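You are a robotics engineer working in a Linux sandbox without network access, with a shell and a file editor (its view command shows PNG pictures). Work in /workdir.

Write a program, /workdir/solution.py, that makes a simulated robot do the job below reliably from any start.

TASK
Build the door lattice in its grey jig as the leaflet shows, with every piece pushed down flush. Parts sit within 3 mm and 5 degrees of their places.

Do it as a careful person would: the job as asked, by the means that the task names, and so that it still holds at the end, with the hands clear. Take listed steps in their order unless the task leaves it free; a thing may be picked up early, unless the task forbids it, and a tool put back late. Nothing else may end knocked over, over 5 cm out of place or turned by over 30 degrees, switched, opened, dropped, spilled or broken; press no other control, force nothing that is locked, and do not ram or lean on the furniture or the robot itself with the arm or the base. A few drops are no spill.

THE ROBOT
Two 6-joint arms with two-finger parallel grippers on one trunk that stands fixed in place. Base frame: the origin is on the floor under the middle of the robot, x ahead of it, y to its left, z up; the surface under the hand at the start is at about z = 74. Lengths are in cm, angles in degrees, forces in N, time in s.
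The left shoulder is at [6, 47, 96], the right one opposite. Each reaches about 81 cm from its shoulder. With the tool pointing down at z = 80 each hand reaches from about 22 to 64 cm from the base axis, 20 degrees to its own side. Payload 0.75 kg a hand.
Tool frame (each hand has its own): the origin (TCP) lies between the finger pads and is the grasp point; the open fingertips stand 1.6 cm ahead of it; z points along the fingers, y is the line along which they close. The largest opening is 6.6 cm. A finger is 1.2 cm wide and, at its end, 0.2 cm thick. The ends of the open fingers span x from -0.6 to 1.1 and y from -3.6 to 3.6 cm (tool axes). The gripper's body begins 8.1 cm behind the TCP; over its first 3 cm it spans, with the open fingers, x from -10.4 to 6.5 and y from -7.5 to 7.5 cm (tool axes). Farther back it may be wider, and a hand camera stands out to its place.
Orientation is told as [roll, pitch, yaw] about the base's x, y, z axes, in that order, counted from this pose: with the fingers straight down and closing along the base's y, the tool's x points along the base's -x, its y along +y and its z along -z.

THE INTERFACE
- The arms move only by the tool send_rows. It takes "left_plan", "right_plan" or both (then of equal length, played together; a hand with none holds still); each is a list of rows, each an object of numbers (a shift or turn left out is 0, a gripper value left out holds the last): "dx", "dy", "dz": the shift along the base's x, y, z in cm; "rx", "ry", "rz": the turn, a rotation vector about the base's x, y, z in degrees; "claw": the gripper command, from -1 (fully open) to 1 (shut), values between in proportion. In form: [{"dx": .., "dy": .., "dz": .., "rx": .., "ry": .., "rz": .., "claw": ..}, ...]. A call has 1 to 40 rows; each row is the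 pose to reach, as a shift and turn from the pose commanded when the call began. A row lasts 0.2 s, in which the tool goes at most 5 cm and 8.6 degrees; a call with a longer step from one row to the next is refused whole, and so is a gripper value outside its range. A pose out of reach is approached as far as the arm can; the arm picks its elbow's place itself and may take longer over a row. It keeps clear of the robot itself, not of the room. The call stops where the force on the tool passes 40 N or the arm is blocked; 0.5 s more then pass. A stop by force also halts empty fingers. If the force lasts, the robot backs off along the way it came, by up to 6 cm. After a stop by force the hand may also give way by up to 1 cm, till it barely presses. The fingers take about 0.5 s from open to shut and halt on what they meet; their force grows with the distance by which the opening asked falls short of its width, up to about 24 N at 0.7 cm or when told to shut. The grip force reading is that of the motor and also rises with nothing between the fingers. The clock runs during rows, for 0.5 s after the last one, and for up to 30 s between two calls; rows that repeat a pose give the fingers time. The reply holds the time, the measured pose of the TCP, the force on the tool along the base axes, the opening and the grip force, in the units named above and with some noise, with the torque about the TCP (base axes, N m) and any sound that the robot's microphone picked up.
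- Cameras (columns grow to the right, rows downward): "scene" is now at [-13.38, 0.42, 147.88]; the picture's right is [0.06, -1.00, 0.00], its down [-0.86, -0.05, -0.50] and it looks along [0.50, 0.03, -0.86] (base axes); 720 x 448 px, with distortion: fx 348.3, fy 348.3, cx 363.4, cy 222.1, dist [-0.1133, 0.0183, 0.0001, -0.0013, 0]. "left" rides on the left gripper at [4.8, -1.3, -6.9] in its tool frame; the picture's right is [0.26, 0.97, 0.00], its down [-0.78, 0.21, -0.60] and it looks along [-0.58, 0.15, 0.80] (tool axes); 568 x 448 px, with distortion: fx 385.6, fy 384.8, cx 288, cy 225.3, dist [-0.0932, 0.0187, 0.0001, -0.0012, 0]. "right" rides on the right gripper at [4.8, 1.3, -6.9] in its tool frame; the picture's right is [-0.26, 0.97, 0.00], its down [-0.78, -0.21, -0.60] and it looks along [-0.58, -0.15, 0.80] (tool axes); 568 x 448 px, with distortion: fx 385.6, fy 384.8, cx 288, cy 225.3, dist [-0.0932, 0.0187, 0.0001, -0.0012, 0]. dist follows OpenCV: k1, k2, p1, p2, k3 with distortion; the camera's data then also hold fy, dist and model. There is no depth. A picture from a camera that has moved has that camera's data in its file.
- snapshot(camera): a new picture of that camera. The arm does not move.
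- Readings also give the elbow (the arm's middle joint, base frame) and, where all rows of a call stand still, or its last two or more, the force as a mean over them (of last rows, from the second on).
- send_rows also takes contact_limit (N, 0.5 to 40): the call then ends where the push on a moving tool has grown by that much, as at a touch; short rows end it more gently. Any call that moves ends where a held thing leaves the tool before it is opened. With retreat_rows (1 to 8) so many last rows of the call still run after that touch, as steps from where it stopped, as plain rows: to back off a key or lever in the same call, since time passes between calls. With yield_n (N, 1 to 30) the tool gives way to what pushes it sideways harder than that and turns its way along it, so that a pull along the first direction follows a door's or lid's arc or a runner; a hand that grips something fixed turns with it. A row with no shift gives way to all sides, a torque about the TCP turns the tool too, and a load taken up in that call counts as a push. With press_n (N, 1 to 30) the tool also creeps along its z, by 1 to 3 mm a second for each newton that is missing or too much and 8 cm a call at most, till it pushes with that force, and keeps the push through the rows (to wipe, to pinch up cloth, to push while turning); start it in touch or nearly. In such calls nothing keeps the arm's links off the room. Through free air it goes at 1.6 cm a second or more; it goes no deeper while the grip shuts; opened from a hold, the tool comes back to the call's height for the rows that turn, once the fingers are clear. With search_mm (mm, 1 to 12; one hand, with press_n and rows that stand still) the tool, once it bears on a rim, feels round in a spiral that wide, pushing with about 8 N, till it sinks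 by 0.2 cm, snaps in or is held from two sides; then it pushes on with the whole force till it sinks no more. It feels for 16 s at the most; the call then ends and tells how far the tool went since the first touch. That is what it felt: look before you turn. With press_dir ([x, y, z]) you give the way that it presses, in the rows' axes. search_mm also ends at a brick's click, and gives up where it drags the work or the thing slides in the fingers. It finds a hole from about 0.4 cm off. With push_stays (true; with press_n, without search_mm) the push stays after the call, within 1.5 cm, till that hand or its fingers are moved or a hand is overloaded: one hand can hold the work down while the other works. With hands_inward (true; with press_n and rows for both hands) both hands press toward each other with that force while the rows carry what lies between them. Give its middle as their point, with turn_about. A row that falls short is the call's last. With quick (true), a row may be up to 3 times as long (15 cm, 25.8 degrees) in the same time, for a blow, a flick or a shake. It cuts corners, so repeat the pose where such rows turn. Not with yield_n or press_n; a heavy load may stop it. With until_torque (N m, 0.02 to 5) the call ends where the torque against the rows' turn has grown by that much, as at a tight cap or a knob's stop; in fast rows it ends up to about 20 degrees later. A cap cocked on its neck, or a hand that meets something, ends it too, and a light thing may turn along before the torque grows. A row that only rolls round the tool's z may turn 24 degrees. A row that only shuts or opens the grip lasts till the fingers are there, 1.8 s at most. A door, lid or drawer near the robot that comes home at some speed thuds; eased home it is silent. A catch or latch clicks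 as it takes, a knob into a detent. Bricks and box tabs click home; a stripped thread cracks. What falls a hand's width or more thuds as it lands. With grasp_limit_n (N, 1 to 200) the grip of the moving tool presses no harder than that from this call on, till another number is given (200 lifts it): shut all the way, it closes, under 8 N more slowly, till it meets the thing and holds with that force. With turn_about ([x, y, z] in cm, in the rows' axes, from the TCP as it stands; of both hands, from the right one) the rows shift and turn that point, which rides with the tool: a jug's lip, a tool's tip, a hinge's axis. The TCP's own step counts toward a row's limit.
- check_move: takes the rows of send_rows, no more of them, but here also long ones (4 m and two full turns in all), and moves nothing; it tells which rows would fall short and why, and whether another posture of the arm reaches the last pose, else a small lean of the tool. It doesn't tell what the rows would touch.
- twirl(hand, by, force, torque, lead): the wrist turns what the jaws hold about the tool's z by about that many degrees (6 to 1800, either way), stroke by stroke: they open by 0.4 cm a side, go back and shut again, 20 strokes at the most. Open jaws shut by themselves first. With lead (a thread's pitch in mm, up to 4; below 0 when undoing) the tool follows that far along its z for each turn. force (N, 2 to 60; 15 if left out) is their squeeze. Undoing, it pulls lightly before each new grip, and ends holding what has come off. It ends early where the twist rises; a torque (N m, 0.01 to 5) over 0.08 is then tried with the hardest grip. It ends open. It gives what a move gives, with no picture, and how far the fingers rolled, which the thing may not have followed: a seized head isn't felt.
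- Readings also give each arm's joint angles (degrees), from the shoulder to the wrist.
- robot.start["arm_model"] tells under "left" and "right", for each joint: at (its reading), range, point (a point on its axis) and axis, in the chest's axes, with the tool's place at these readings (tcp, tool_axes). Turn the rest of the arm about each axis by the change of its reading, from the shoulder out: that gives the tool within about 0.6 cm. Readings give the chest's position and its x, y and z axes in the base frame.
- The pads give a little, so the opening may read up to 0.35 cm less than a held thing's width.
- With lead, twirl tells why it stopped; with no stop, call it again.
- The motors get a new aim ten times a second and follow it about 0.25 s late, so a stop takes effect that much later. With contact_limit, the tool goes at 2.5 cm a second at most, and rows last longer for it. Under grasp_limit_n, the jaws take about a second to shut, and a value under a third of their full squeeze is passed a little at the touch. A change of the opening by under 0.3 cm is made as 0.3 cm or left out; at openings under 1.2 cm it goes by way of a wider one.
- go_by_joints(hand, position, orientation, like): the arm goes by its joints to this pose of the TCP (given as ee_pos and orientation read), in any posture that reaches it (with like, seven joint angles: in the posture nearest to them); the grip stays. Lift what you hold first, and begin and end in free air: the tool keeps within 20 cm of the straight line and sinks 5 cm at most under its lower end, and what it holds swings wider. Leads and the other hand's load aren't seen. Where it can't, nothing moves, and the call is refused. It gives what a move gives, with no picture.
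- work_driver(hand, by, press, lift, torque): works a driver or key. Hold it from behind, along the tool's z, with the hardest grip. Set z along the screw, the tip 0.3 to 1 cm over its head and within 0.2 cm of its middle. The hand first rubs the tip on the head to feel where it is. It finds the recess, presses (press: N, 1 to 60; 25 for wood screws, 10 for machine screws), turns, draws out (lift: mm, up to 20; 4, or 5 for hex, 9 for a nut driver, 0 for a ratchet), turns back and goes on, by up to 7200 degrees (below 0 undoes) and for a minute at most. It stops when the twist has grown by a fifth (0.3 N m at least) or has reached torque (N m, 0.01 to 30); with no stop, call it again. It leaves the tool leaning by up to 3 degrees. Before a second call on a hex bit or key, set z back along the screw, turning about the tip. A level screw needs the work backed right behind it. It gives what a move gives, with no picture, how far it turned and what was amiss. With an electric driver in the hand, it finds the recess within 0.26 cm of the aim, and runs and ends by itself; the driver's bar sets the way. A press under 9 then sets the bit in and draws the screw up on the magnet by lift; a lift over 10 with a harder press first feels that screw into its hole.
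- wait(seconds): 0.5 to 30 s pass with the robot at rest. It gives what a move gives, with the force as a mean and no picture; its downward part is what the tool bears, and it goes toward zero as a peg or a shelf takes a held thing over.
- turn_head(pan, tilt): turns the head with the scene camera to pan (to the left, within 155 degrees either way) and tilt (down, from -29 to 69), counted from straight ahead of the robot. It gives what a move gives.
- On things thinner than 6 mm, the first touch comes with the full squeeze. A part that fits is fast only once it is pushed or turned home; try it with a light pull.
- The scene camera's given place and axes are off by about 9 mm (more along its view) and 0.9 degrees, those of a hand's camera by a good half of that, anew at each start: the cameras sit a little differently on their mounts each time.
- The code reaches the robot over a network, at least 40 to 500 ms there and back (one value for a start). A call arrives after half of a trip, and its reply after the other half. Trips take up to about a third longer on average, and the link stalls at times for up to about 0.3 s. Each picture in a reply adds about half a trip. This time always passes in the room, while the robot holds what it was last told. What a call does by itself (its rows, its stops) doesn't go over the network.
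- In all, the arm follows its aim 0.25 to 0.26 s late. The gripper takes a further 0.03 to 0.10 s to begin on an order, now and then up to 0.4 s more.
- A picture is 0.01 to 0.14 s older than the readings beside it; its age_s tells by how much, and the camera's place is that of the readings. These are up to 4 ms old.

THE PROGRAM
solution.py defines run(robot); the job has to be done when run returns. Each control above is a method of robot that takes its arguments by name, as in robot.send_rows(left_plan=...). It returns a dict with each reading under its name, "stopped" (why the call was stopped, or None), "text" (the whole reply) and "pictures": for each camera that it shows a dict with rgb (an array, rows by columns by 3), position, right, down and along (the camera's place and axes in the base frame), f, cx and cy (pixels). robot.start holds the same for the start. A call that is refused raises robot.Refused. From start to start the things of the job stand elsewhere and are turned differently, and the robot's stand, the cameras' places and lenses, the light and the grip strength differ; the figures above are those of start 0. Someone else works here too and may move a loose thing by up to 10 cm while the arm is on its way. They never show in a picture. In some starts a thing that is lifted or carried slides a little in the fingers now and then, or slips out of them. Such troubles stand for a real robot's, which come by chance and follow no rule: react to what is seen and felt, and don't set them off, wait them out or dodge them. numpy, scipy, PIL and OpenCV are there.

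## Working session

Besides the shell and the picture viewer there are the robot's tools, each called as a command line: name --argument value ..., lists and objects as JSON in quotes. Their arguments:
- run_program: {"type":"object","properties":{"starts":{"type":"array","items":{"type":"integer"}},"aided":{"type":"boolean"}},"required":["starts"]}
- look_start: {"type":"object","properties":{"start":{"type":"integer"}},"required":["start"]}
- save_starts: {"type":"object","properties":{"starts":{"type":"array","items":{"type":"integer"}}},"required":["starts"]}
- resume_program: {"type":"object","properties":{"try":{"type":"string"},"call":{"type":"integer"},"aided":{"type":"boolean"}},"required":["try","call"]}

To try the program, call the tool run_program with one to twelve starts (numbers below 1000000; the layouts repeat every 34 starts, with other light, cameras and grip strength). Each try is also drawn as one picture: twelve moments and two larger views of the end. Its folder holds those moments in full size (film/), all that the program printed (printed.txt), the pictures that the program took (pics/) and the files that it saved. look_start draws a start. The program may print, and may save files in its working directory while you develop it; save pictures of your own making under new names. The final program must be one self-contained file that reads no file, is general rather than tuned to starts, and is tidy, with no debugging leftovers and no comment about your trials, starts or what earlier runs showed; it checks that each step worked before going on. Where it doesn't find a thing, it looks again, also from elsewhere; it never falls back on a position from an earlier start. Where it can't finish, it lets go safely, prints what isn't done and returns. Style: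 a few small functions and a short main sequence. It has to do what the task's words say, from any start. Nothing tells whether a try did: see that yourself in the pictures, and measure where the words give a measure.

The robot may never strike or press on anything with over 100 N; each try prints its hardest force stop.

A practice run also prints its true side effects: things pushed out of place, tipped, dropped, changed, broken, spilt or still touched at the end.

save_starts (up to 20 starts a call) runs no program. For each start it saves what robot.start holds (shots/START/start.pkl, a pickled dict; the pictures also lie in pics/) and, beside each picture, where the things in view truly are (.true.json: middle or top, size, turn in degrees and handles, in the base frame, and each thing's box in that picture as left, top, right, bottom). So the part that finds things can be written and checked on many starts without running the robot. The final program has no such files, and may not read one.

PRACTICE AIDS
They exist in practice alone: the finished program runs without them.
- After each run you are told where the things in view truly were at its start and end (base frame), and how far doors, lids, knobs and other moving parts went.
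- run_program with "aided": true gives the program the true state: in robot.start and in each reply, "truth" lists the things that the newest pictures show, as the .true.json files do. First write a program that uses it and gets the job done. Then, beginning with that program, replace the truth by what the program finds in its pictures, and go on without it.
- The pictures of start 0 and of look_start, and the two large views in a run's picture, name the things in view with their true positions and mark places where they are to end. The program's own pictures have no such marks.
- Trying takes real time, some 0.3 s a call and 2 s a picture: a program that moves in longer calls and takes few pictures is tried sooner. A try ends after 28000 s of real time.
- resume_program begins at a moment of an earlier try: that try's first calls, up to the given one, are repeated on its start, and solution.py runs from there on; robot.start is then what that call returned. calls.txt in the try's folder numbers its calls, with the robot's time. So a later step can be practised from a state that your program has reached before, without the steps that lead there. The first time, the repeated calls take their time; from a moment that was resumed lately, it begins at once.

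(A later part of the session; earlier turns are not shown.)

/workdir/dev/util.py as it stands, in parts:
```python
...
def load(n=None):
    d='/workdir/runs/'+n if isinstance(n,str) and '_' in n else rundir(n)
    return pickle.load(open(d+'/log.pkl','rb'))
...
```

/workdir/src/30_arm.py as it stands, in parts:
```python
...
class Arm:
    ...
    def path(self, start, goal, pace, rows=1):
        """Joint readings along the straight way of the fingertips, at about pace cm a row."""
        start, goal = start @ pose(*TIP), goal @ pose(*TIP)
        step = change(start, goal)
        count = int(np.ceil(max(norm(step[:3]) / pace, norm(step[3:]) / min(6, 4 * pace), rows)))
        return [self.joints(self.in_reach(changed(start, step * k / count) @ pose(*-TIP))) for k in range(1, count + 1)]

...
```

```bash
cd /workdir && cat src/30_arm.py src/40_survey.py
```

```text
# ------------------------------------------------------------------------------------ the arms

DOWN = np.diag([-1.0, 1.0, -1.0, 1.0])
UPPER_ARM, FOREARM, HAND = (5.955, 0, 30), 30.0, 19.98
FULL_OPENING = 6.6
ROW_KEYS = ('dx', 'dy', 'dz', 'rx', 'ry', 'rz')
MODEL_SPREAD = np.r_[[2.5] * 6, 0.03, 0.15, [0.5] * 2, [2.0] * 3, 0.15, 0.15, [0.08] * 3, [0.4] * 3]
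SOFTNESS = np.array([0.18, 0.18, 0.18, 0.87, 0.57, 2.0])
LOWEST_AIM, HIGHEST_AIM = [-174, -100, 13, -174, 4, -174], [174, 69.9, 176, 174, 125, 174]


def hand_pose(tip, yaw=0.0, lean=0.0, cross=0.0):
    """The tool with its fingertips at tip, turned by yaw, leaning ahead by lean and to its left by cross."""
    return pose(*tip, rz=yaw) @ pose(rx=cross) @ pose(ry=-lean) @ DOWN @ pose(*-TIP)


def links(q):
    """Elbow, wrist and tool, seen from the shoulder, for the six joint angles."""
    elbow = pose(rz=q[0]) @ pose(ry=q[1]) @ pose(*UPPER_ARM, ry=q[2])
    wrist = elbow @ pose(z=FOREARM, rz=q[3])
    return elbow, wrist, wrist @ pose(ry=q[4]) @ pose(z=HAND, rz=q[5])


def joint_angles(tool):
    """The joint angles for a tool pose seen from the shoulder; the arm is stretched if it is too far."""
    wrist = tool[:3, 3] - HAND * tool[:3, 2]
    upper, crank = norm(UPPER_ARM), np.arctan2(UPPER_ARM[0], UPPER_ARM[2])
    bend = np.arccos(np.clip((wrist @ wrist - upper ** 2 - FOREARM ** 2) / (2 * upper * FOREARM), -1, 1))
    tilt = np.arctan2(norm(wrist[:2]), wrist[2]) - np.arctan2(FOREARM * np.sin(bend), upper + FOREARM * np.cos(bend))
    waist, shoulder, elbow = heading(wrist), np.degrees(tilt - crank), np.degrees(bend + crank)
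    M = inv(pose(rz=waist) @ pose(ry=shoulder + elbow)) @ tool
    return np.array([waist, shoulder, elbow, heading(M[:2, 2]), np.degrees(np.arccos(np.clip(M[2, 2], -1, 1))),
                     heading((-M[2, 0], M[2, 1]))])


def slack(q):
    """How many degrees the arm stays inside the range in which it moves well."""
    return min(70 - q[1], (q[2] - 18) / 2, 165 - q[2], 120 - abs(q[3]), (q[4] - 12) / 2, 120 - q[4], 168 - abs(q[5]))


def sag(q, softness):
    """How far shoulder, elbow and wrist give under the arm's own weight."""
    elbow, wrist, tool = links(q)
    hand = tool[:3, 3] - 9 * tool[:3, 2]
    out = pose(rz=q[0])[:3, 0]
    weight = np.cross(hand - wrist[:3, 3], (0, 0, -0.07))
    loads = (0.14 * wrist[:3, 3] @ out - 8, 0.11 * (wrist - elbow)[:3, 3] @ out - 3.3,
             weight @ wrist[:3, 2], weight @ wrist[:3, 1])
    return np.r_[0, softness * loads, 0]


def droop_and_friction(q):
    """How far each joint hangs from its aim, and how much farther friction holds it back."""
    load = sag(q, np.ones(4))
    return ([0, 1.467, 0.615, 0.03, -0.05, -0.05] + load * [0, 0.166, 0.132, 0.87, 0.565, 0],
            [0.28, 0.83, 0.37, 0.12, 0.06, 0.23] + load * [0, 0.052, 0, 0, 0.2, 0])


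def fingers(tool, opening, finger=FINGER_SHADE):
    return [(finger, tool @ pose(y=opening / 2)), (finger, tool @ pose(y=-opening / 2) @ np.diag([1, -1, 1, 1]))]


class Arm:
    """One arm. Its joint readings are off, so it learns from its camera where its hand truly is."""

    def __init__(self, robot, side):
        self.robot, self.side, self.sign = robot, side, 1 if side == 'left' else -1
        start = robot.start
        self.shoulder = np.add(start['chest position'], start['arm_model'][side]['point'][1]).round()
        self.note(start)
        self.aim, self.strain = self.q.copy(), np.zeros(6)
        self.given_camera = inv(self.read_tool(self.q)) @ View(start['pictures'][side]).read
        self.camera = self.given_camera
        self.jig, self.model, self.sightings = np.eye(4), np.zeros(len(MODEL_SPREAD)), []

    def note(self, reply):
        axes = Rotation.from_euler('xyz', reply[f'{self.side}_orientation'], degrees=True).as_matrix()
        self.q = joint_angles(frame(axes, reply[f'{self.side}_ee_pos'] - self.shoulder) @ DOWN)
        self.opening = reply[f'{self.side}_grip_width']

    def read_tool(self, q):
        return pose(*self.shoulder) @ links(q)[2]

    def mount(self, model):
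        """The shoulder in the jig's frame."""
        return inv(self.jig) @ pose(*self.shoulder + model[10:13], *model[13:15])

    def tool(self, q=None, model=None):
        """Where the tool truly is, now or at other joint readings."""
        q, model = self.q if q is None else q, self.model if model is None else model
        return self.mount(model) @ links(q + model[:6] + sag(q, model[6:10]))[2] @ pose(*model[15:])

    def joints(self, tool):
        """The joint readings at which the tool truly has this pose."""
        q = joint_angles(inv(self.mount(self.model)) @ tool @ inv(pose(*self.model[15:]))) - self.model[:6]
        return q - sag(q, self.model[6:10])

    def tip(self):
        return carry(self.tool(), TIP)

    def learn(self, view):
        """Fits the arm's errors to all that its camera has seen, this view included."""
        def residuals(model):
            return np.concatenate([change(self.tool(q, model), tool) / ([0.03] * 3 + [0.08] * 3)
                                   for q, tool in self.sightings] + [model / MODEL_SPREAD])

        self.sightings.append((self.q, view.at @ inv(self.camera)))
        self.model = least_squares(residuals, self.model, loss='soft_l1', f_scale=2, x_scale=MODEL_SPREAD, max_nfev=12).x

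    def snapshot(self):
        """A new picture of the hand's camera, placed where the arm believes it is."""
        view = View(self.robot.snapshot(camera=self.side)['pictures'][self.side])
        view.at = self.tool() @ self.camera
        view.shades = fingers(self.tool(), self.opening)
        return view

    def send(self, aims, opening=None, **options):
        """Plays rows of joint aims and notes where the arm got to."""
        rows = [self.aim]
        for aim in np.clip(aims, LOWEST_AIM, HIGHEST_AIM):
            step = change(self.read_tool(rows[-1]), self.read_tool(aim))
            rows += list(np.linspace(rows[-1], aim, int(max(norm(step[:3]) / 4, norm(step[3:]) / 7.5)) + 2)[1:])
        for first in range(1, len(rows), 40):
            start, batch = self.read_tool(self.aim), rows[first:first + 40]
            plan = [dict(zip(ROW_KEYS, change(start, self.read_tool(q)).tolist())) for q in batch]
            if opening is not None:
                plan[0]['claw'] = float(np.clip(1 - 2 * opening / FULL_OPENING, -1, 1))
            reply = self.robot.send_rows(**{f'{self.side}_plan': plan}, **options)
            self.note(reply)
            self.aim = self.q if reply['stopped'] else batch[-1]
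            if reply['stopped']:
                raise Trouble(f'the {self.side} arm was stopped')

    def jump(self, tool):
        """Goes by the joints through free air; after it the aim is known exactly."""
        q = self.joints(tool)
        goal = self.read_tool(q)
        angles = Rotation.from_matrix((goal @ DOWN)[:3, :3]).as_euler('xyz', degrees=True)
        self.note(self.robot.go_by_joints(hand=self.side, position=goal[:3, 3].tolist(), orientation=angles.tolist()))
        self.aim = q

    def in_reach(self, tool):
        """The pose, drawn toward the shoulder as far as it must be."""
        inward = unit((self.mount(self.model) - tool)[:3, 3] * [1, 1, 0])
        for _ in range(80):
            q = self.joints(tool)
            if q[1] < 70.2 and q[2] > 16:
                break
            tool = pose(*0.2 * inward) @ tool
        return tool

    def path(self, start, goal, pace, rows=1):
        """Joint readings along the straight way of the fingertips, at about pace cm a row."""
        start, goal = start @ pose(*TIP), goal @ pose(*TIP)
        step = change(start, goal)
        count = int(np.ceil(max(norm(step[:3]) / pace, norm(step[3:]) / min(6, 4 * pace), rows)))
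        return [self.joints(self.in_reach(changed(start, step * k / count) @ pose(*-TIP))) for k in range(1, count + 1)]

    def led(self, way, forces=(0, 0, 0)):
        """Aims that run ahead of the joint readings in a way by as much as friction holds each joint back.

        With forces (N), they run farther ahead, so that the fingertips come to push like that."""
        droop, friction = droop_and_friction(self.q)
        aims, last = [], self.q
        lead = np.clip((self.aim - self.strain + droop - last) / friction, -1, 1)
        for q, self.strain in zip(way, np.broadcast_to(forces, (len(way), 3)) @ self.levers(way[-1]).T * SOFTNESS):
            droop, friction = droop_and_friction(q)
            lead, last = np.clip(lead + (q - last) / 0.04, -1, 1), q
            aims.append(q + lead * friction - droop + self.strain)
        return aims

    def levers(self, q):
        """The torque on each joint for a force of 1 N at the fingertips, along each axis."""
        tips = [carry(self.tool(q + step), TIP) for step in np.r_[np.zeros((1, 6)), np.eye(6)] * np.degrees(0.001)]
        return 10 * (tips[1:] - tips[0])

    def move(self, *tools, pace=2.0, opening=None):
        """Moves through these poses, to within some millimetres."""
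        way, start = [], self.tool()
        for tool in tools:
            way += self.path(start, tool, pace)
            start = tool
        self.send(self.led(way), opening)

    def grip(self, opening, rows=3, **options):
        self.send([self.aim] * rows, opening, **options)

    def settle(self, tool, within=0.1, tries=4):
        """Comes down on a pose in free air, and sets the fingertips right by the readings."""
        shift = np.zeros(3)
        for _ in range(tries):
            self.move(pose(*shift) @ raised(tool, 0.3), pose(*shift) @ tool, pace=0.15)
            miss = self.tip() - carry(tool, TIP)
            print('      settle', miss)  # DEBUG
            if norm(miss * [1, 1, 0.7]) < within:
                break
            shift -= 0.5 * miss
        return norm(miss)

    def rest(self):
        """Takes the strain off the joints, so that they do not creep."""
        self.send([self.aim] * 2)

    def body(self):
        """The hand, as it hides things from the other cameras."""
        return fingers(self.tool(), self.opening) + [(PALM, self.tool())]


# ------------------------------------------------------------------------------------ finding the bench

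def find_jig(view, things):
    """The jig's pose in the base frame, from a picture of the scene camera; None if it does not show."""
    grid, table = 0.25, 74.0
    xs, ys = np.arange(15, 105, grid), np.arange(-70, 75, grid)
    top = view.from_above(xs, ys, table + 1.5)
    brightness = top.sum(2) + 1
    wood = np.clip(12 * (top[..., 0] - top[..., 2]) / brightness, -1, 1) * (brightness > 150)
    offsets = np.stack(np.meshgrid(np.arange(-24, 24, grid), np.arange(-36, 50, grid), [0], indexing='ij'), -1)[:, :, 0]
    best = []
    for yaw in np.arange(-15, 15.1, 1.5):
        x, y, _ = np.moveaxis(carry(pose(rz=-yaw), offsets), -1, 0)
        pattern = sum(weight * ((x > x0 - m) & (x < x1 + m) & (y > y0 - m) & (y < y1 + m))
                      for x0, x1, y0, y1 in TRAYS for weight, m in ((2, 0), (-1, 2.5)))
        _, score, _, (column, row) = cv2.minMaxLoc(cv2.matchTemplate(wood, pattern.astype(np.float32), cv2.TM_CCORR))
        best.append((score, xs[row] + 24, ys[column] + 36, yaw))
    _, x, y, yaw = max(best)
    view.at = inv(pose(x, y, table - TABLE, rz=yaw)) @ view.read
    search_camera(view, things, [1, 1, 1.5, 0.3, 0.3, 1], blur=3)
    if fit_camera(view, things, (2,) * 6, (3, 2, 2)) < 0.5:
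        return None
    jig = six(view.read @ inv(view.at))
    sight = jig[:3] - view.read[:3, 3]
    return pose(*view.read[:3, 3] + sight * (table - TABLE - view.read[2, 3]) / sight[2], rz=jig[5])


def find_fingers(arm):
    """Finds where the hand's camera sits, from the fingertips in its picture."""
    backdrop = (Shape('jig', [box(-200, 200, -200, 200, 20, 21)]), np.eye(4))
    for opening in (6.6, 5.5, 4.5):
        arm.grip(opening)
        view = arm.snapshot()
        view.at, view.shades = arm.given_camera, []
        things = fingers(np.eye(4), arm.opening, FINGER_POINT) + [backdrop]
        for spread, blur in ((0.7, 25), (0.25, 6)):
            search_camera(view, things, [spread] * 3 + [0.01] * 3, blur)
        if fit_camera(view, things, [0.5] * 3 + [0.15] * 3, (6, 3, 2, 2)) > 0.48:
            arm.camera = view.at
            return arm.grip(FULL_OPENING)
    raise Trouble(f'the {arm.side} camera does not show its fingers')


SURVEY = [((-8, 8, 14), -35, 10, 0), ((-8, 4, 9), -10, 15, -10), ((2, 6, 7), -40, 38, 0), ((-2, 10, 7), -90, 25, 15),
          ((-6, 2, 6), 0, 35, 0), ((-9, 8, 6), -70, 0, 0), ((-14, 14, 8), -20, 0, 0), ((-12, 24, 9), -50, 15, 0)]


def calibrate(arm, things):
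    """Looks at the jig from a round of poses, and learns from that where the hand truly is."""
    for (x, y, z), yaw, lean, cross in SURVEY:
        arm.move(hand_pose((x, y * arm.sign, z), yaw * arm.sign, lean, cross * arm.sign))
        if arm.camera is arm.given_camera:
            find_fingers(arm)
        view = arm.snapshot()
        doubt = 0.5 ** len(arm.sightings)
        if doubt > 0.1:
            search_camera(view, things, np.array([1.6] * 3 + [3.0] * 3) * doubt, max(12 * doubt, 4))
        share = fit_camera(view, things, (1,) * 3 + (2,) * 3, (5, 3, 2))
        if share > 0.55:
            arm.learn(view)
    if len(arm.sightings) < 5:
        raise Trouble(f'the {arm.side} camera does not show the jig')
```

```bash
cd /workdir && cat src/50_holds.py src/60_bench.py src/70_moves.py
```

```text
# ------------------------------------------------------------------------------------ ways to hold

STOPOVERS = [(-19, 0, 90), (-20, 0, 0), (-20, 0, 45), (-20, 0, 135)]


class Hold:
    """A way to hold a piece, on its +x half: the tool's pose in the piece's frame, and the width between the pads."""

    def __init__(self, spot, yaw, lean, span, gap, depth, cost):
        sine = np.sin(np.radians(lean))
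        self.tool = hand_pose((*spot, HEIGHT / 2 - depth + 0.48 * sine), yaw, lean)
        self.span, self.gap, self.cost = span, gap, cost + (lean / 25) ** 2
        self.lengthwise = yaw % 180 == 90
        self.note = (*np.round(spot, 1).tolist(), yaw, lean, round(span, 2))  # DEBUG


def holds(piece):
    """Across the piece; or, with a finger in an upturned lap, along it, so that the hand may lean across."""
    strip = piece.kind == 'strip'
    for lean in (0, 10, 20, 25, 30, 34, 38, 41, 44):
        ahead = 0.45 * np.cos(np.radians(lean)) * min(lean / 20, 1)
        for way in (1, -1):
            if piece.kind == 'ring':
                for back in (0, 0.7, 1.3):
                    yield Hold((0, -way * back), 90 * way, lean, piece.width, 1.4, 1.05, back)
                continue
            for x in (1.3, 2.0, 2.7) if strip else (0, 1.5, 5.2, 6.7, 8.0):
                yield Hold((x, 0), 90 - 90 * way, lean, piece.width, 1.2, 1.05, x / (3 if strip else 6))
            if piece.laps_up:
                start, end = (piece.width / 2 + PLAY if strip else lap_cuts()[-1]), piece.length / 2
                yield Hold(((start + end) / 2, way * ahead), 90 * way, lean, end - start, 0.2 if strip else 0.7, 0.7, 10)


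def askew(piece, along=0.0, aside=0.0, up=0.0, swing=0.0, tilt=0.0, roll=0.0):
    """A pose close to a place. Its far end may swing aside and tilt up by some more cm; it rolls on a bottom edge."""
    end, edge = pose(piece.length / 2), pose(0, np.sign(roll) * piece.width / 2, -HEIGHT / 2)
    pitch, yaw = np.degrees([tilt / piece.length, -swing / piece.length])
    return pose(along, aside, up) @ end @ pose(ry=pitch, rz=yaw) @ inv(end) @ edge @ pose(rx=-roll) @ inv(edge)


def room(arm, tool):
    """How far inside its range the arm is at a pose, or less than nothing if its camera would touch down."""
    x, y, z = carry(tool, (6.5, 0, -5.7))
    ground = 0.7 if max(abs(x), abs(y)) < 15.5 else -0.2 if x > -15.5 else TABLE + HEIGHT
    return slack(arm.joints(tool)) if z > ground + 0.25 else -1


class Leg:
    """One trip of a piece in one hand."""

    def __init__(self, cost=np.inf, arm=None, hold=None, source=None, goal=None, last=False):
        self.cost, self.arm, self.hold, self.source, self.goal, self.last = cost, arm, hold, source, goal, last


def best_leg(arms, piece, source, goal, last):
    """The cheapest arm and hold that reach a piece at both poses."""
    turns = [pose(rz=turn) for turn in range(0, 360, 90 if piece.kind == 'ring' else 180)]
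    ends = [np.eye(4)] if not last else [pose(z=0.7)]
    if last and piece.length < 10:
        ends.append(askew(piece, up=1.0, tilt=0.9))
    best = Leg()
    for hold in sorted(holds(piece), key=lambda hold: hold.cost):
        for arm in arms if hold.cost < best.cost else ():
            def strain(at, offsets):
                least = min(room(arm, at @ offset @ hold.tool) for offset in offsets)
                return 4 / (least + 1) + abs(arm.joints(at @ hold.tool)[5]) / 150 if least > 0 else np.inf

            first, start = min(((strain(source @ turn, [np.eye(4)]), k) for k, turn in enumerate(turns)))
            for turn in turns if first < np.inf else ():
                cost = hold.cost + first + strain(goal @ turn, ends)
                if cost < best.cost:
                    best = Leg(cost, arm, hold, source @ turns[start], goal @ turn, last)
    return best


def next_leg(arms, piece):
    """Who carries the piece next, how, and where to: to its place, or to the mat for another hold."""
    legs = [best_leg(arms, piece, piece.at, piece.place, True)]
    for x, y, yaw in STOPOVERS[:4 if piece.kind == 'strip' else 1] if legs[0].cost > 7 else ():
        stop = pose(x, y, TABLE + HEIGHT / 2, rz=yaw)
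        legs.append(best_leg(arms, piece, piece.at, stop, False))
        legs[-1].cost += 3 + best_leg(arms, piece, stop, piece.place, True).cost
    return min(legs, key=lambda leg: leg.cost)


# ------------------------------------------------------------------------------------ the bench

CARRY_LEVEL = 3.0


class Bench:
    """The two arms and what they know of the pieces."""

    def __init__(self, robot):
        self.robot = robot
        self.arms = [Arm(robot, 'left'), Arm(robot, 'right')]
        self.pieces = tray_pieces()

    def things(self, but=None):
        return BENCH + [(piece.shape, piece.at) for piece in self.pieces if piece is not but]

    def other(self, arm):
        return self.arms[arm is self.arms[0]]

    def park(self, arm):
        arm.move(raised(arm.tool(), max(10 - arm.tip()[2], 0)), hand_pose((-20, 36 * arm.sign, 18), -20 * arm.sign), pace=3)

    def call(self, arm):
        """Makes room for an arm, and lifts it clear of the work."""
        if abs(self.other(arm).tip()[1]) < 33 or self.other(arm).tip()[2] < 15:
            self.park(self.other(arm))
        if arm.tip()[2] < 3:
            arm.move(raised(arm.tool(), 4 - arm.tip()[2]), pace=1)

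    def survey(self):
        for arm in self.arms:
            arm.jump(hand_pose((36, 38 * arm.sign, 96), -20 * arm.sign))
        self.robot.turn_head(pan=0, tilt=48)
        jig = find_jig(View(self.robot.snapshot(camera='scene')['pictures']['scene']), self.things())
        for arm in self.arms:
            arm.jig = jig
            calibrate(arm, self.things())
            self.park(arm)

    def watch(self, arm, point):
        """Turns a free hand's camera on a point, from far enough to leave the other hand room."""
        way = (point - arm.mount(arm.model)[:3, 3]) * [1, 1, 0]
        tip = point * [1, 1, 0] - 25 * unit(way) + [0, 0, 15]
        arm.move(raised(arm.tool(), max(8 - arm.tip()[2], 0)), hand_pose(tip, heading(way), 24), pace=3, opening=FULL_OPENING)

    def look(self, arm, piece=None):
        """A picture from a hand, with its camera placed by the things that are known."""
        arm.rest()
        view = arm.snapshot()
        shades = view.shades + self.other(arm).body()
        view.shades = shades + ([(piece.shape, piece.at)] if piece else [])
        first = view.at  # DEBUG
        share = fit_camera(view, self.things(piece), (0.04,) * 3 + (0.1,) * 3, (3, 2))
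        print('    look', arm.side, round(share, 2), six(inv(first) @ view.at))  # DEBUG
        view.shades = shades
        return view

    def measure(self, piece, arms, spread):
        """Finds the piece near where it should be; gives the share of its edges that show."""
        views = [self.look(arm, piece) for arm in arms]
        things, first = self.things(piece), piece.at
        piece.at = search_shape(views, things, piece.shape, piece.at, np.array(spread))
        piece.at, share = fit_shape(views, things, piece.shape, piece.at, spread, (3, 2, 2))
        print('    measure', piece.name, round(share, 2), six(inv(first) @ piece.at), six(piece.at))  # DEBUG
        keep(piece.name, views, things + [(piece.shape, piece.at)])  # DEBUG
        return share


# ------------------------------------------------------------------------------------ handling a piece

class Grip:
    """A piece in a hand, on its way to the goal of a leg."""

    def __init__(self, piece, leg):
        self.piece, self.arm, self.hold, self.goal = piece, leg.arm, leg.hold, leg.goal
        self.held = inv(self.hold.tool)
        self.place = {}

    def take(self, source):
        """Closes the fingers on the piece and lifts it."""
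        arm, hold = self.arm, self.hold
        grasp = source @ hold.tool
        arm.move(raised(grasp, 2), opening=hold.span + hold.gap)
        arm.settle(raised(grasp, 1.2), 0.08 if hold.gap < 1 else 0.2)
        arm.move(grasp, pace=0.2)
        print('      at grasp', six(inv(source) @ arm.tool() @ self.held))  # DEBUG
        arm.grip(0, rows=5, grasp_limit_n=200)
        self.held = pose(*six(inv(arm.tool()) @ source @ hold.tool) * [1, 0, 1, 0, 1, 0]) @ self.held
        print('      gripped', arm.opening, six(inv(arm.tool()) @ source @ hold.tool))  # DEBUG
        arm.move(raised(arm.tool(), 1), pace=0.3)
        arm.move(raised(arm.tool(), CARRY_LEVEL - 1 - source[2, 3]), pace=1)

    def tool(self):
        return self.goal @ askew(self.piece, **self.place) @ inv(self.held)

    def offset(self):
        return six(inv(self.goal) @ self.arm.tool() @ self.held)

    def height(self):
        """How far the piece stands above its goal, at the fingers."""
        spot = inv(self.held) @ pose(*TIP)
        return (self.arm.tool() @ self.held @ spot - self.goal @ spot)[2, 3]

    def force(self):
        return self.goal[:3, :3] @ [self.push['ahead'], self.push['left'], -self.push['down']]

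    def hover(self, **place):
        self.place, self.push = place, dict(ahead=0, left=0, down=0)
        self.arm.settle(self.tool(), 0.15)

    def go(self, pace=0.15, **steps):
        """Steers the piece through places near its goal, and with pushes (N); gives its height."""
        way, forces = [], []
        for values in np.broadcast(*steps.values(), [0]):
            start, force = self.tool(), self.force()
            for name, value in zip(steps, values):
                (self.push if name in self.push else self.place)[name] = value
            rows = self.arm.path(start, self.tool(), pace, 1 + norm(self.force() - force) / 3)
            way += rows
            forces += list(np.linspace(force, self.force(), len(rows) + 1)[1:])
        self.arm.send(self.arm.led(way, forces))
        print('      go', *[f'{k}={np.array(v).round(2)}' for k, v in steps.items()], '->', self.offset(), round(self.height(), 2))  # DEBUG
        return self.height()

    def work_down(self, level, tries, crosswise=True, press=3.0, more=0.0):
        """Pushes the piece down to a level; where it sticks, it is rubbed to and fro ever harder."""
        size, strokes = 0, np.array([[1, -1, 0, 0, 0], [0, 0, 1, -1, 0]] if crosswise else [[1, -1, 0], [0, 0, 0]])
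        for _ in range(tries):
            before, down = self.height(), min(press + more * size, 24)
            if before < level:
                break
            self.go(up=max(before - 0.15, -0.1), down=down)
            if size:
                rub = min(0.12 * (size + 1), 0.6) * down * strokes
                self.go(along=0.2 * strokes[0], aside=0.2 * strokes[1], ahead=rub[0], left=rub[1], pace=0.1)
            size += self.height() > before - 0.1
        return self.height() < level

    def ease(self):
        self.go(up=self.height(), ahead=0, left=0, down=0)

    def loosen(self):
        self.arm.grip(self.hold.span + 0.22)

    def shake_down(self, up=None):
        """Pushes the loose bar from side to side between the fingers, so that it drops where it fits."""
        self.go(up=up or 0.3 - carry(self.goal @ inv(self.held), TIP)[2] + 0.48 * abs(self.hold.tool[2, 0]),
                aside=[0, 0.4, -0.4, 0.35, -0.35, 0], swing=[0, 0, 0, 0.2, 0.2, 0], pace=0.18)

    def let_go(self):
        self.arm.grip(self.hold.span + min(self.hold.gap, 0.5))
        self.arm.move(raised(self.arm.tool(), 2), pace=0.4)


def set_down(grip):
    grip.hover(up=0.4)
    grip.go(up=-0.15, pace=0.1)


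def seat_lower_bar(grip):
    """One end drops in first; the bar is pushed home against it, always to the left, and the other end follows."""
    left = np.sign(grip.goal[1, 0])
    grip.hover(along=-0.25 * left, up=1.2)
    grip.loosen()
    grip.shake_down()
    grip.arm.grip(0, rows=5, grasp_limit_n=5)
    grip.go(along=[0.4 * left, 0.1 * left])
    grip.loosen()
    grip.shake_down()


def seat_far_bar(grip):
    """Held by one end, the bar feels for the far pocket first, then for the near one."""
    grip.hover(along=0.3, up=1.5, tilt=-0.2)
    grip.go(up=1.4, swing=[0, 0.7, -0.7, 0.4, 0], tilt=[-0.9, -1.0, -1.2, -1.4, -1.4], pace=0.05)
    grip.go(along=-0.35, up=1.3, tilt=-1.3)
    for _ in range(4):
        if grip.go(up=0.3, tilt=-0.3, aside=[0, 0.6, -0.6, 0], swing=[0, -0.6, 0.6, 0]) < 0.25:
            break


def seat_upper_bar(grip):
    """The laps feel for the lower bars; let loose, the bar then finds its pockets."""
    grip.hover(up=1.9)
    grip.work_down(1.0, 7, crosswise=False)
    grip.ease()
    grip.loosen()
    grip.shake_down(0.9)


def seat_in_cell(grip):
    """The low end is pushed into a corner of the cell, which centres it; then the other end is lowered."""
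    grip.hover(along=-0.3, up=1.9, tilt=0.7)
    grip.go(up=1.15)
    grip.go(along=0.1, ahead=1.5)
    grip.go(tilt=0, up=1.2)
    grip.go(along=0, ahead=0)
    grip.work_down(0.95, 7)
    grip.ease()


def seating(piece, hold):
    if piece.length < 10:
        return seat_in_cell
    return seat_upper_bar if not piece.laps_up else seat_far_bar if hold.lengthwise else seat_lower_bar


# ------------------------------------------------------------------------------------ pushing flush

FLUSH = FLOOR + HEIGHT


def pointer(arms, spot):
    """The arm and tool pose that press most upright on a spot, with the lowest edge of the fingertips."""
    ways = []
    for arm in arms:
        for lean in (0, 10, 15, 20, 25, 30, 35, 40):
            for yaw in range(-90, 91, 15):
                tool = hand_pose(spot, yaw, lean) @ pose(x=-0.48 * (lean > 0))
                least = min(room(arm, tool), room(arm, raised(tool, 2)))
                if least > 1.5:
                    ways.append((lean / 10 + 8 / least + abs(yaw) / 200, arm, tool))
    return min(ways, key=lambda way: way[0])[1:] if ways else (None, None)


def press(arm, tool, height, most):
    """Pushes with the shut fingertips, ever harder, till they are down at a pose; gives the height left."""
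    arm.move(raised(tool, 3), opening=0)
    arm.settle(raised(tool, height + 0.7), 0.15)
    for force in (5, 12, 19, most, most):
        way = arm.path(arm.tool(), raised(tool, max(height - 0.1, 0)), 0.15, 4)
        pushed = np.linalg.lstsq(arm.levers(way[-1]), arm.strain / SOFTNESS, rcond=None)[0]
        arm.send(arm.led(way, np.linspace(pushed, (0, 0, -force), len(way))))
        height = (arm.tool() - tool)[2, 3]
        print('      press', force, (arm.tool() - tool)[:3, 3])  # DEBUG
        if force > 15 and height < 0.08:
            break
    arm.move(raised(tool, 3), pace=0.5)
    return height


def push_spots(piece):
    """Where a piece is pushed, in its own frame."""
    if piece.kind == 'ring':
        return [(2.2, 0), (-2.2, 0), (0, 2.2), (0, -2.2)]
    return [(x, 0) for x in ((-1.8, 1.8) if piece.kind == 'strip' else (-INNER, INNER, 7, -OUTER))]


def push_flush(bench, piece, most=24):
    for x, y in push_spots(piece):
        arm, tool = pointer(bench.arms, carry(piece.place, (x, y, HEIGHT / 2)))
        if arm:
            bench.call(arm)
            print('   push', arm.side, x, y, six(tool @ DOWN)[3:])  # DEBUG
            press(arm, tool, np.clip(carry(piece.at, (x, y, HEIGHT / 2))[2] - FLUSH, 0.3, 1.6), most)
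```

```bash
cd /workdir && cat dev/e6.py dev/hook.py dev/mk.py dev/pp.sh dev/seen.py dev/z2.py dev/util.py
```

```text
def trip(b, p):
    g = next_leg(b.arms, p); arm, other = g.arm, b.other(g.arm)
    print(p.name, arm.side, g.hold.note, g.last)
    b.call(arm)
    grip = Grip(p, g)
    arm.move(raised(arm.tool(), max(5 - arm.tip()[2], 0)), raised(g.source @ g.hold.tool, 6), opening=FULL_OPENING)
    see(b, p.name + ' before', p, [arm])
    grip.take(g.source)
    arm.move(raised(g.goal, CARRY_LEVEL - g.goal[2, 3]) @ inv(grip.held))
    p.at = arm.tool() @ grip.held
    see(b, p.name + ' held', p, [arm])
    checkpoint(p.name + (' held' if g.last else ' stop'), b, grip)
    finish(b, p, grip, g.last)
    return g.last
def finish(b, p, grip, last):
    arm = grip.arm
    (seating(p, grip.hold) if last else set_down)(grip)
    grip.let_go()
    p.at = grip.goal
    arm.move(raised(arm.tool(), 6), opening=FULL_OPENING)
    see(b, p.name + ' after', p, [arm])
    if last:
        checkpoint(p.name + ' loose', b)
        state(b, p.name + ' loose', [p])
        if not (p.laps_up and p.length > 10):
            push_flush(b, p)
            for a in b.arms: b.call(a)
            state(b, p.name + ' far', [p])
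def main(robot):
    b = restore(robot)
    if b is None:
        b = Bench(robot); b.survey(); checkpoint('cal', b)
    if PRE:
        for k in PRE: push_flush(b, b.pieces[k])
        b.park(b.arms[0]); b.park(b.arms[1]); state(b, 'pre', b.pieces[4:8]); checkpoint('bars', b)
    if hasattr(b, 'grip'): finish(b, b.grip.piece, b.grip, True); checkpoint(f'done{FIRST}', b)
    for k, (kind, up, place) in list(enumerate(leaflet()))[FIRST:LAST]:
        p = [p for p in b.pieces if p.kind == kind and p.laps_up == up and getattr(p, 'place', None) is None][0]
        p.place = place
        while not trip(b, p): pass
        checkpoint(f'done{k + 1}', b)
FIRST, LAST = 8, 16
PRE = [4, 5, 7]


import pickle, time, base64, zlib
LOG, MOV, KEEP, SEEN, POINTS = [], [], {}, [], {}
class Spy:
    n = 0
    def __init__(s, robot): s.robot, s.start, s.Refused = robot, robot.start, robot.Refused
    def __getattr__(s, name):
        def call(**kw):
            r = getattr(s.robot, name)(**kw); Spy.n += 1
            if name == 'snapshot': LOG.append(dict(cam=kw['camera'], pic=r['pictures'][kw['camera']], n=Spy.n))
            else: MOV.append(dict(name=name, kw=kw, n=Spy.n, r={k: v for k, v in r.items() if k != 'pictures'}))
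            if r.get('stopped'): print('   STOP', Spy.n, r['stopped'])
            t = r.get('text', '')
            for line in t.split('\n'):
                if line.strip() and not line.strip().startswith(('left_', 'right_', 'left joints', 'right joints', 'clock', 'chest', 'head')) and name != 'snapshot': print('   SAYS', Spy.n, line[:200])
            return r
        return call
np.set_printoptions(precision=2, suppress=True, linewidth=220)
def flat(things): return [(dict(vars(s)), at) for s, at in things]
def keep(name, views, things):
    SEEN.append(dict(name=name, n=Spy.n, things=flat(things), views=[dict(i=[k for k, l in enumerate(LOG) if l['pic']['rgb'] is v.rgb][0], at=v.at, shades=flat(v.shades)) for v in views]))
def checkpoint(name, bench, grip=None):
    POINTS[name] = pickle.dumps(dict(n=Spy.n, grip=grip and dict(piece=bench.pieces.index(grip.piece), arm=bench.arms.index(grip.arm), hold=vars(grip.hold), goal=grip.goal, held=grip.held), arms=[{k: v for k, v in vars(a).items() if k != 'robot'} for a in bench.arms],
                                     pieces=[{k: v for k, v in vars(p).items() if k != 'shape'} for p in bench.pieces]))
    print('POINT', name, Spy.n)
def restore(robot):
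    if STATE is None: return None
    S = pickle.loads(zlib.decompress(base64.b64decode(STATE))); Spy.n = S['n']
    b = Bench.__new__(Bench); b.robot = robot; b.arms = []; b.pieces = []
    for d in S['arms']:
        a = Arm.__new__(Arm); a.strain = np.zeros(6); vars(a).update(d); a.robot = robot; b.arms.append(a)
    for d in S['pieces']:
        p = Piece(d['name'], d['kind'], d['laps_up'], d['at']); vars(p).update(d); b.pieces.append(p)
    if S.get('grip'):
        d = S['grip']; h = Hold.__new__(Hold); vars(h).update(d['hold'])
        b.grip = Grip(b.pieces[d['piece']], Leg(0, b.arms[d['arm']], h, None, d['goal'])); b.grip.held = d['held']
    return b
def run(robot):
    try: main(Spy(robot))
    finally: pickle.dump((LOG, MOV, KEEP, robot.start, SEEN, POINTS), open('log.pkl', 'wb'))
def see(b, tag, p, arms):
    vs = [b.look(a, p) for a in arms]
    keep(tag, vs, b.things(p) + [(p.shape, p.at)])
def state(b, tag, ps):
    for a in sorted(b.arms, key=lambda a: a.tip()[2]): b.watch(a, np.array([0,0,0.]))
    vs=[b.look(a) for a in b.arms]
    for p in ps:
        rest=b.things(p); best=None
        for h in (0,0.45,0.9,1.3):
            T=search_shape(vs,rest,p.shape,raised(p.place,h),np.array([.2,.08,.2,2,1,.3]))
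            T,share=fit_shape(vs,rest,p.shape,T,(.3,.1,.3,3,1,.5),(3,2,2))
            if best is None or share>best[0]: best=share,T
        p.at=best[1]
        print(tag,p.name,round(best[0],2),six(inv(p.place)@p.at))
    for a in b.arms: b.park(a)
    keep(tag,vs,b.things(ps[0])+[(ps[0].shape,ps[0].at)])
# mk.py experiment [run point]
import sys,glob,pickle,base64,zlib,py_compile
state=None
if len(sys.argv)>2:
    d=glob.glob(f'/workdir/runs/{int(sys.argv[2]):03d}_*')[0] if '_' not in sys.argv[2] else '/workdir/runs/'+sys.argv[2]
    raw=pickle.load(open(d+'/log.pkl','rb'))[5][sys.argv[3]]
    state=base64.b64encode(zlib.compress(raw)).decode(); print('resume',d.split('/')[-1],'call',pickle.loads(raw)['n'])
s=''.join(open(f).read() for f in sorted(glob.glob('/workdir/src/[1-8]*.py')))+open('/workdir/dev/hook.py').read()+f'STATE = {state!r}\n'+open(sys.argv[1]).read()
open('/workdir/solution.py','w').write(s); py_compile.compile('/workdir/solution.py',doraise=True)
#!/bin/bash
# pp.sh run [pattern to drop]
grep -v "${2:-look\|settle}" /workdir/runs/$1*/printed.txt | sed -e 's/along=\[[^]]*\] aside=\[[^]]*\]/rub/' -e 's/  */ /g' | cut -c1-150
# seen.py run pattern [scale] [cols] [raw]: overlays of kept views whose name matches
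exec(open('/workdir/dev/util.py').read())
import re
LOG,MOV,KEEP,start,SEEN,POINTS=load(sys.argv[1])
ims=[]
for k,S in enumerate(SEEN):
    vs,th=seen_views(LOG,S)
    for i,v in enumerate(vs):
        if re.search(sys.argv[2],f"#{k} {S['name']} v{i}"):
            ims.append(overlay(v,th,[len(th)-1],scale=float(sys.argv[3]) if len(sys.argv)>3 else 1,text=f"{k} {S['name']} {S['n']}",dots=len(sys.argv)<6))
mont(ims,min(len(ims),int(sys.argv[4]) if len(sys.argv)>4 else 4),'/workdir/tmp/s.png'); print(len(SEEN),len(ims))
# z2.py half scale cols run:k:view:x,y,z ... : zoomed crops
exec(open('/workdir/dev/util.py').read())
exec("def crop"+open('/workdir/dev/zoom.py').read().split("def crop")[1].split("ims=[]")[0])
ims=[];C={}
for a in sys.argv[4:]:
    run,k,i,P=a.split(':')
    if run not in C: C[run]=load(run)
    LOG,SEEN=C[run][0],C[run][4]
    vs,th=seen_views(LOG,SEEN[int(k)]); ims.append(crop(vs[int(i)],np.array(eval(P),float),int(sys.argv[1]),int(sys.argv[2]),text=a))
mont(ims,int(sys.argv[3]),'/workdir/tmp/s.png')
import glob,pickle,sys,time
for f in sorted(glob.glob('/workdir/src/[1-8]*.py')): exec(compile(open(f).read(),f,'exec'))
sys.path.insert(0,'/workdir/dev')
from mont import mont, plot
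np.set_printoptions(precision=2,suppress=True,linewidth=220)
def rundir(n=None):
    return sorted(glob.glob('/workdir/runs/*_*'),key=lambda s:int(s.split('/')[-1].split('_')[0]))[-1] if n in (None,'-') else glob.glob(f'/workdir/runs/{int(n):03d}_*')[0]
def overlay(view,things,wanted=None,scale=2,flip=True,reach=2,text='',dots=True):
    o=Outline(view,things,wanted,4).match(reach); im=cv2.resize(view.rgb[:,:,::-1],None,fx=scale,fy=scale,interpolation=cv2.INTER_CUBIC)
    for p,h,w in zip(o.uv if dots else [],o.hits(),o.weight):
        cv2.circle(im,tuple(np.round(((p+.5)*scale-.5)*8).astype(int)),8,(255,0,0) if w==0 else (0,200,0) if h else (0,0,255),-1,cv2.LINE_AA,3)
    im=np.ascontiguousarray(im[::-1,::-1]) if flip else im
    cv2.putText(im,text,(5,25),0,0.7,(0,255,255),2); return im
def unflat(L):
    out=[]
    for d,at in L:
        s=Shape.__new__(Shape); vars(s).update(d); out.append((s,at))
    return out
def load(n=None):
    d='/workdir/runs/'+n if isinstance(n,str) and '_' in n else rundir(n)
    return pickle.load(open(d+'/log.pkl','rb'))
def seen_views(LOG,S):
    vs=[]
    for w in S['views']:
        v=View(LOG[w['i']]['pic']); v.at=w['at']; v.shades=unflat(w['shades']); vs.append(v)
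    return vs,unflat(S['things'])
def keep(*a): pass
```

```bash
cd /workdir && ls runs runs/031* runs/031*/film start0/pics shots/0 shots/0/pics; cat dev/p2.py; python3 dev/p2.py
```

```text
runs:
001_start0
003_start0
004_start0
005_start0
006_start0
007_start0
008_start0
009_start0
009_start1
010_start2
010_start3
010_start4
010_start5
010_start6
010_start7
010_start8
010_start9
011_start2
012_start2
013_start0
014_start0
015_start0
016_start0
017_start0
018_start0
019_start0
020_start0
021_start0
022_start0
023_start0
024_start0
025_start0
026_start0
027_start0
028_start0
029_start0
030_start0
031_start0

runs/031_start0:
calls.txt
film
film.png
log.pkl
pics
printed.txt
solution.py

runs/031_start0/film:
00_968s.png
01_1074s.png
02_1131s.png
03_1256s.png
04_1322s.png
05_1466s.png
06_1545s.png
07_1718s.png
08_1809s.png
09_2008s.png
10_2115s.png
11_2315s.png

shots/0:
pics
start.pkl

shots/0/pics:
000_left.json
000_left.png
000_right.json
000_right.png
000_scene.json
000_scene.png

start0/pics:
000_left.json
000_left.png
000_right.json
000_right.png
000_scene.json
000_scene.png
exec(open('/workdir/dev/util.py').read())
S=pickle.loads(load(13)[5]['cal']); arms=[]
for d in S['arms']:
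    a=Arm.__new__(Arm); vars(a).update(d); arms.append(a)
print(six(arms[0].jig), [a.mount(a.model)[:3,3] for a in arms])
P=tray_pieces()+[Piece('ring','ring',True,pose(x,y,-1.3,rz=r)) for x,y,r in ((17.3,-34.4,10),(3.8,-34.8,30),(-6.2,-36.9,50),(-20,-29,70))]
for kind,up,place in leaflet():
    p=[p for p in P if p.kind==kind and p.laps_up==up][0]; P.remove(p); p.place=place
    line=f'{p.name} {kind} {place[:2,3]}'; t=time.time()
    for k in range(3):
        g=next_leg(arms,p); arm,hold,goal=g.arm,g.hold,g.goal
        if hold is None: line+=' NONE'; break
        line+=f' | {g.cost:.1f} {arm.side} {hold.note} room {room(arm,g.source@hold.tool):.1f} {room(arm,raised(goal,.7)@hold.tool):.1f} yaw {heading(goal[:2,0]):.0f}'; p.at=goal
        if norm(goal[:3,3]-place[:3,3])<.1: break
    print(line,round(time.time()-t,1))
[57.81 -4.91 76.1   0.    0.   -0.15] [array([-50.05,  49.99,  19.52]), array([-50.25, -44.23,  19.81])]
bar 1 dark [10.2  0. ] | 18.5 left (0, 0, 180, 10, 1.2) room 12.3 13.8 yaw 90 | 14.3 right (11.3, 0.4, 90, 34, 0.96) room 10.1 3.1 yaw -90 1.2
bar 2 light [3.3 0. ] | 9.9 left (0, 0, 180, 10, 0.6) room 16.9 13.8 yaw 90 | 5.7 right (8.0, 0.0, 180, 34, 0.6) room 8.4 3.3 yaw -90 1.0
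bar 3 light [-3.3  0. ] | 3.6 left (8.0, 0.0, 180, 20, 0.6) room 8.8 7.2 yaw 90 0.2
bar 4 dark [-10.2   0. ] | 2.1 left (0, 0, 180, 20, 1.2) room 11.0 6.4 yaw 90 0.1
bar 5 dark [ 0.  10.2] | 2.1 left (0, 0, 0, 20, 1.2) room 9.4 6.5 yaw 0 0.1
bar 6 light [0.  3.3] | 3.9 left (6.7, 0.0, 180, 20, 0.6) room 4.4 4.3 yaw 180 0.2
bar 7 light [ 0.  -3.3] | 6.4 left (0, 0, 0, 10, 0.6) room 14.8 13.8 yaw -90 | 2.3 right (5.2, 0.0, 180, 10, 0.6) room 15.7 8.2 yaw 180 0.8
bar 8 dark [  0.  -10.2] | 5.3 left (0, 0, 0, 10, 1.2) room 14.2 13.8 yaw -90 | 1.3 right (0, 0, 0, 10, 1.2) room 18.8 9.9 yaw 0 0.6
strip 1 strip [6.6 6.6] | 7.4 right (2.7, 0.0, 180, 44, 0.5) room 9.3 0.9 yaw -135 1.4
strip 2 strip [ 6.6 -6.6] | 12.9 right (2.2, -0.4, -90, 30, 3.89) room 14.5 8.2 yaw 135 1.5
strip 3 strip [-6.6  6.6] | 5.6 right (1.3, 0.0, 180, 0, 0.5) room 18.5 19.9 yaw -90 | 1.4 left (1.3, 0.0, 180, 10, 0.5) room 15.6 13.1 yaw 135 0.8
strip 4 strip [-6.6 -6.6] | 1.1 right (1.3, 0.0, 180, 0, 0.5) room 17.5 13.6 yaw -135 0.0
strip 5 strip [6.6 6.6] | 8.5 right (1.3, 0.0, 180, 10, 0.5) room 12.3 18.3 yaw -90 | 3.9 left (2.7, 0.0, 180, 30, 0.5) room 9.5 6.0 yaw 135 1.2
strip 6 strip [ 6.6 -6.6] | 2.7 right (1.3, 0.0, 180, 25, 0.5) room 10.4 7.1 yaw -135 0.1
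strip 7 strip [-6.6  6.6] | 2.2 right (1.3, 0.0, 180, 20, 0.5) room 12.3 6.4 yaw -135 0.1
strip 8 strip [-6.6 -6.6] | 1.8 right (1.3, 0.0, 180, 0, 0.5) room 14.1 10.9 yaw 135 0.1
ring ring [6.6 0. ] | 4.6 right (0.0, 0.7, -90, 38, 5.0) room 4.9 4.1 yaw 135 0.2
ring ring [0.  6.6] | 4.1 right (0, 0, 90, 38, 5.0) room 17.2 4.0 yaw -45 0.3
ring ring [ 0.  -6.6] | 1.6 right (0, 0, -90, 10, 5.0) room 12.1 4.1 yaw 135 0.2
ring ring [-6.6  0. ] | 1.7 right (0, 0, 90, 10, 5.0) room 6.1 7.0 yaw -45 0.4
```

View /workdir/start0/pics/000_scene.png

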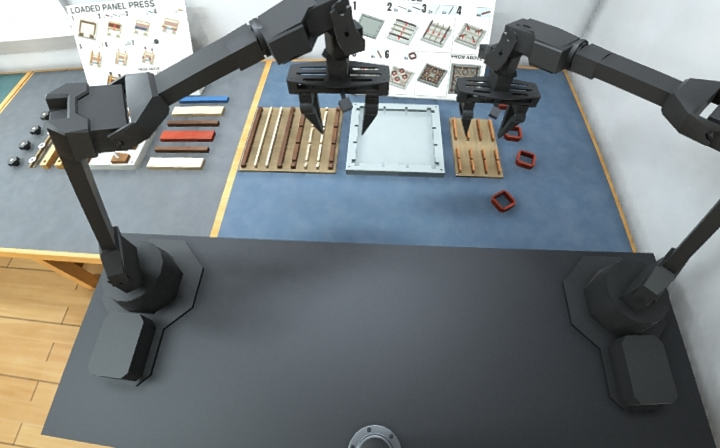

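View /workdir/runs/031_start0/film.png

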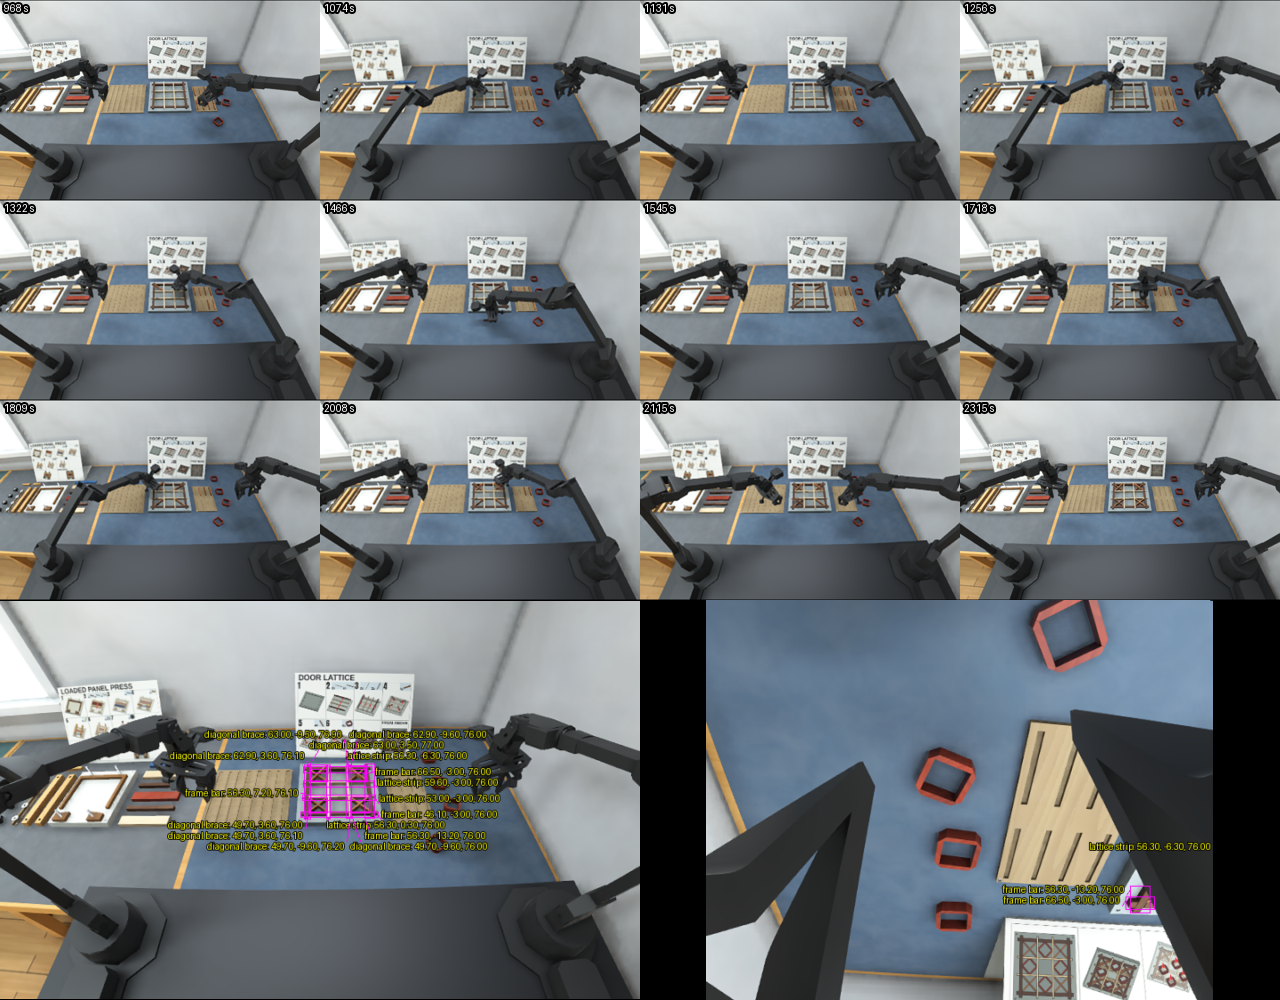

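```bash
cd /workdir && ls shots/1/pics; python3 -c "
import json
d=json.load(open('shots/1/pics/000_scene.true.json')) if __import__('os').path.exists('shots/1/pics/000_scene.true.json') else None
print(json.dumps(d)[:2500])
"; ls shots/*/pics | head -30; sed -n 1,200p runs/031_start0/calls.txt | head -5; tail -3 runs/031_start0/calls.txt
```

```text
000_left.json
000_left.png
000_right.json
000_right.png
000_scene.json
000_scene.png
null
shots/0/pics:
000_left.json
000_left.png
000_right.json
000_right.png
000_scene.json
000_scene.png

shots/1/pics:
000_left.json
000_left.png
000_right.json
000_right.png
000_scene.json
000_scene.png

shots/10/pics:
000_left.json
000_left.png
000_right.json
000_right.png
000_scene.json
000_scene.png

shots/11/pics:
000_left.json
000_left.png
000_right.json
000_right.png
000_scene.json
1 2.0 s go_by_joints
2 3.6 s go_by_joints
3 5.2 s turn_head
4 5.5 s snapshot
5 10.8 s send_rows
1104 2308.4 s snapshot
1105 2311.8 s send_rows
1106 2314.4 s send_rows
```

```bash
cd /workdir && for d in runs/0{09,10,13,18,28,29,30,31}*; do echo $d $(stat -c %y $d/solution.py | cut -c12-19) $(stat -c %y $d/film.png | cut -c12-19) $(wc -l < $d/calls.txt) $(ls $d/pics | grep -c png) $(tail -1 $d/calls.txt); done; ls -la --time-style=full-iso runs/031_start0/pics | awk '{print $7,$9}' | sed -n '4p;20p;60p;120p;$p'
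```

```text
runs/009_start0 15:25:23 00:00:00 62 30 62 95.6 s send_rows
runs/009_start1 15:25:23 00:00:00 62 30 62 106.8 s send_rows
runs/010_start2 15:36:28 00:00:00 134 24 134 200.3 s send_rows
runs/010_start3 15:36:27 00:00:00 123 22 123 209.8 s send_rows
runs/010_start4 15:36:38 00:00:00 72 16 72 104.5 s snapshot
runs/010_start5 15:36:37 00:00:00 127 22 127 188.2 s send_rows
runs/010_start6 15:36:28 00:00:00 123 22 123 177.4 s send_rows
runs/010_start7 15:36:38 00:00:00 127 22 127 191.0 s send_rows
runs/010_start8 15:36:37 00:00:00 123 22 123 220.1 s send_rows
runs/010_start9 15:36:27 00:00:00 11 7 11 14.8 s snapshot
runs/013_start0 16:09:43 00:00:00 67 26 67 118.5 s snapshot
runs/018_start0 16:33:16 00:00:00 199 24 199 397.8 s snapshot
runs/028_start0 17:55:05 00:00:00 453 27 453 970.5 s send_rows
runs/029_start0 18:18:13 00:00:00 225 9 225 449.4 s snapshot
runs/030_start0 18:19:49 00:00:00 481 0 481 1034.2 s send_rows
runs/031_start0 18:42:04 00:00:00 1106 64 1106 2314.4 s send_rows
00:00:00.000000000 1011_right.json
00:00:00.000000000 1082_left.json
00:00:00.000000000 668_right.json
00:00:00.000000000 952_left.json
00:00:00.000000000 986_right.pngls: cannot access 'runs/030_start0/pics': No such file or directory
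```

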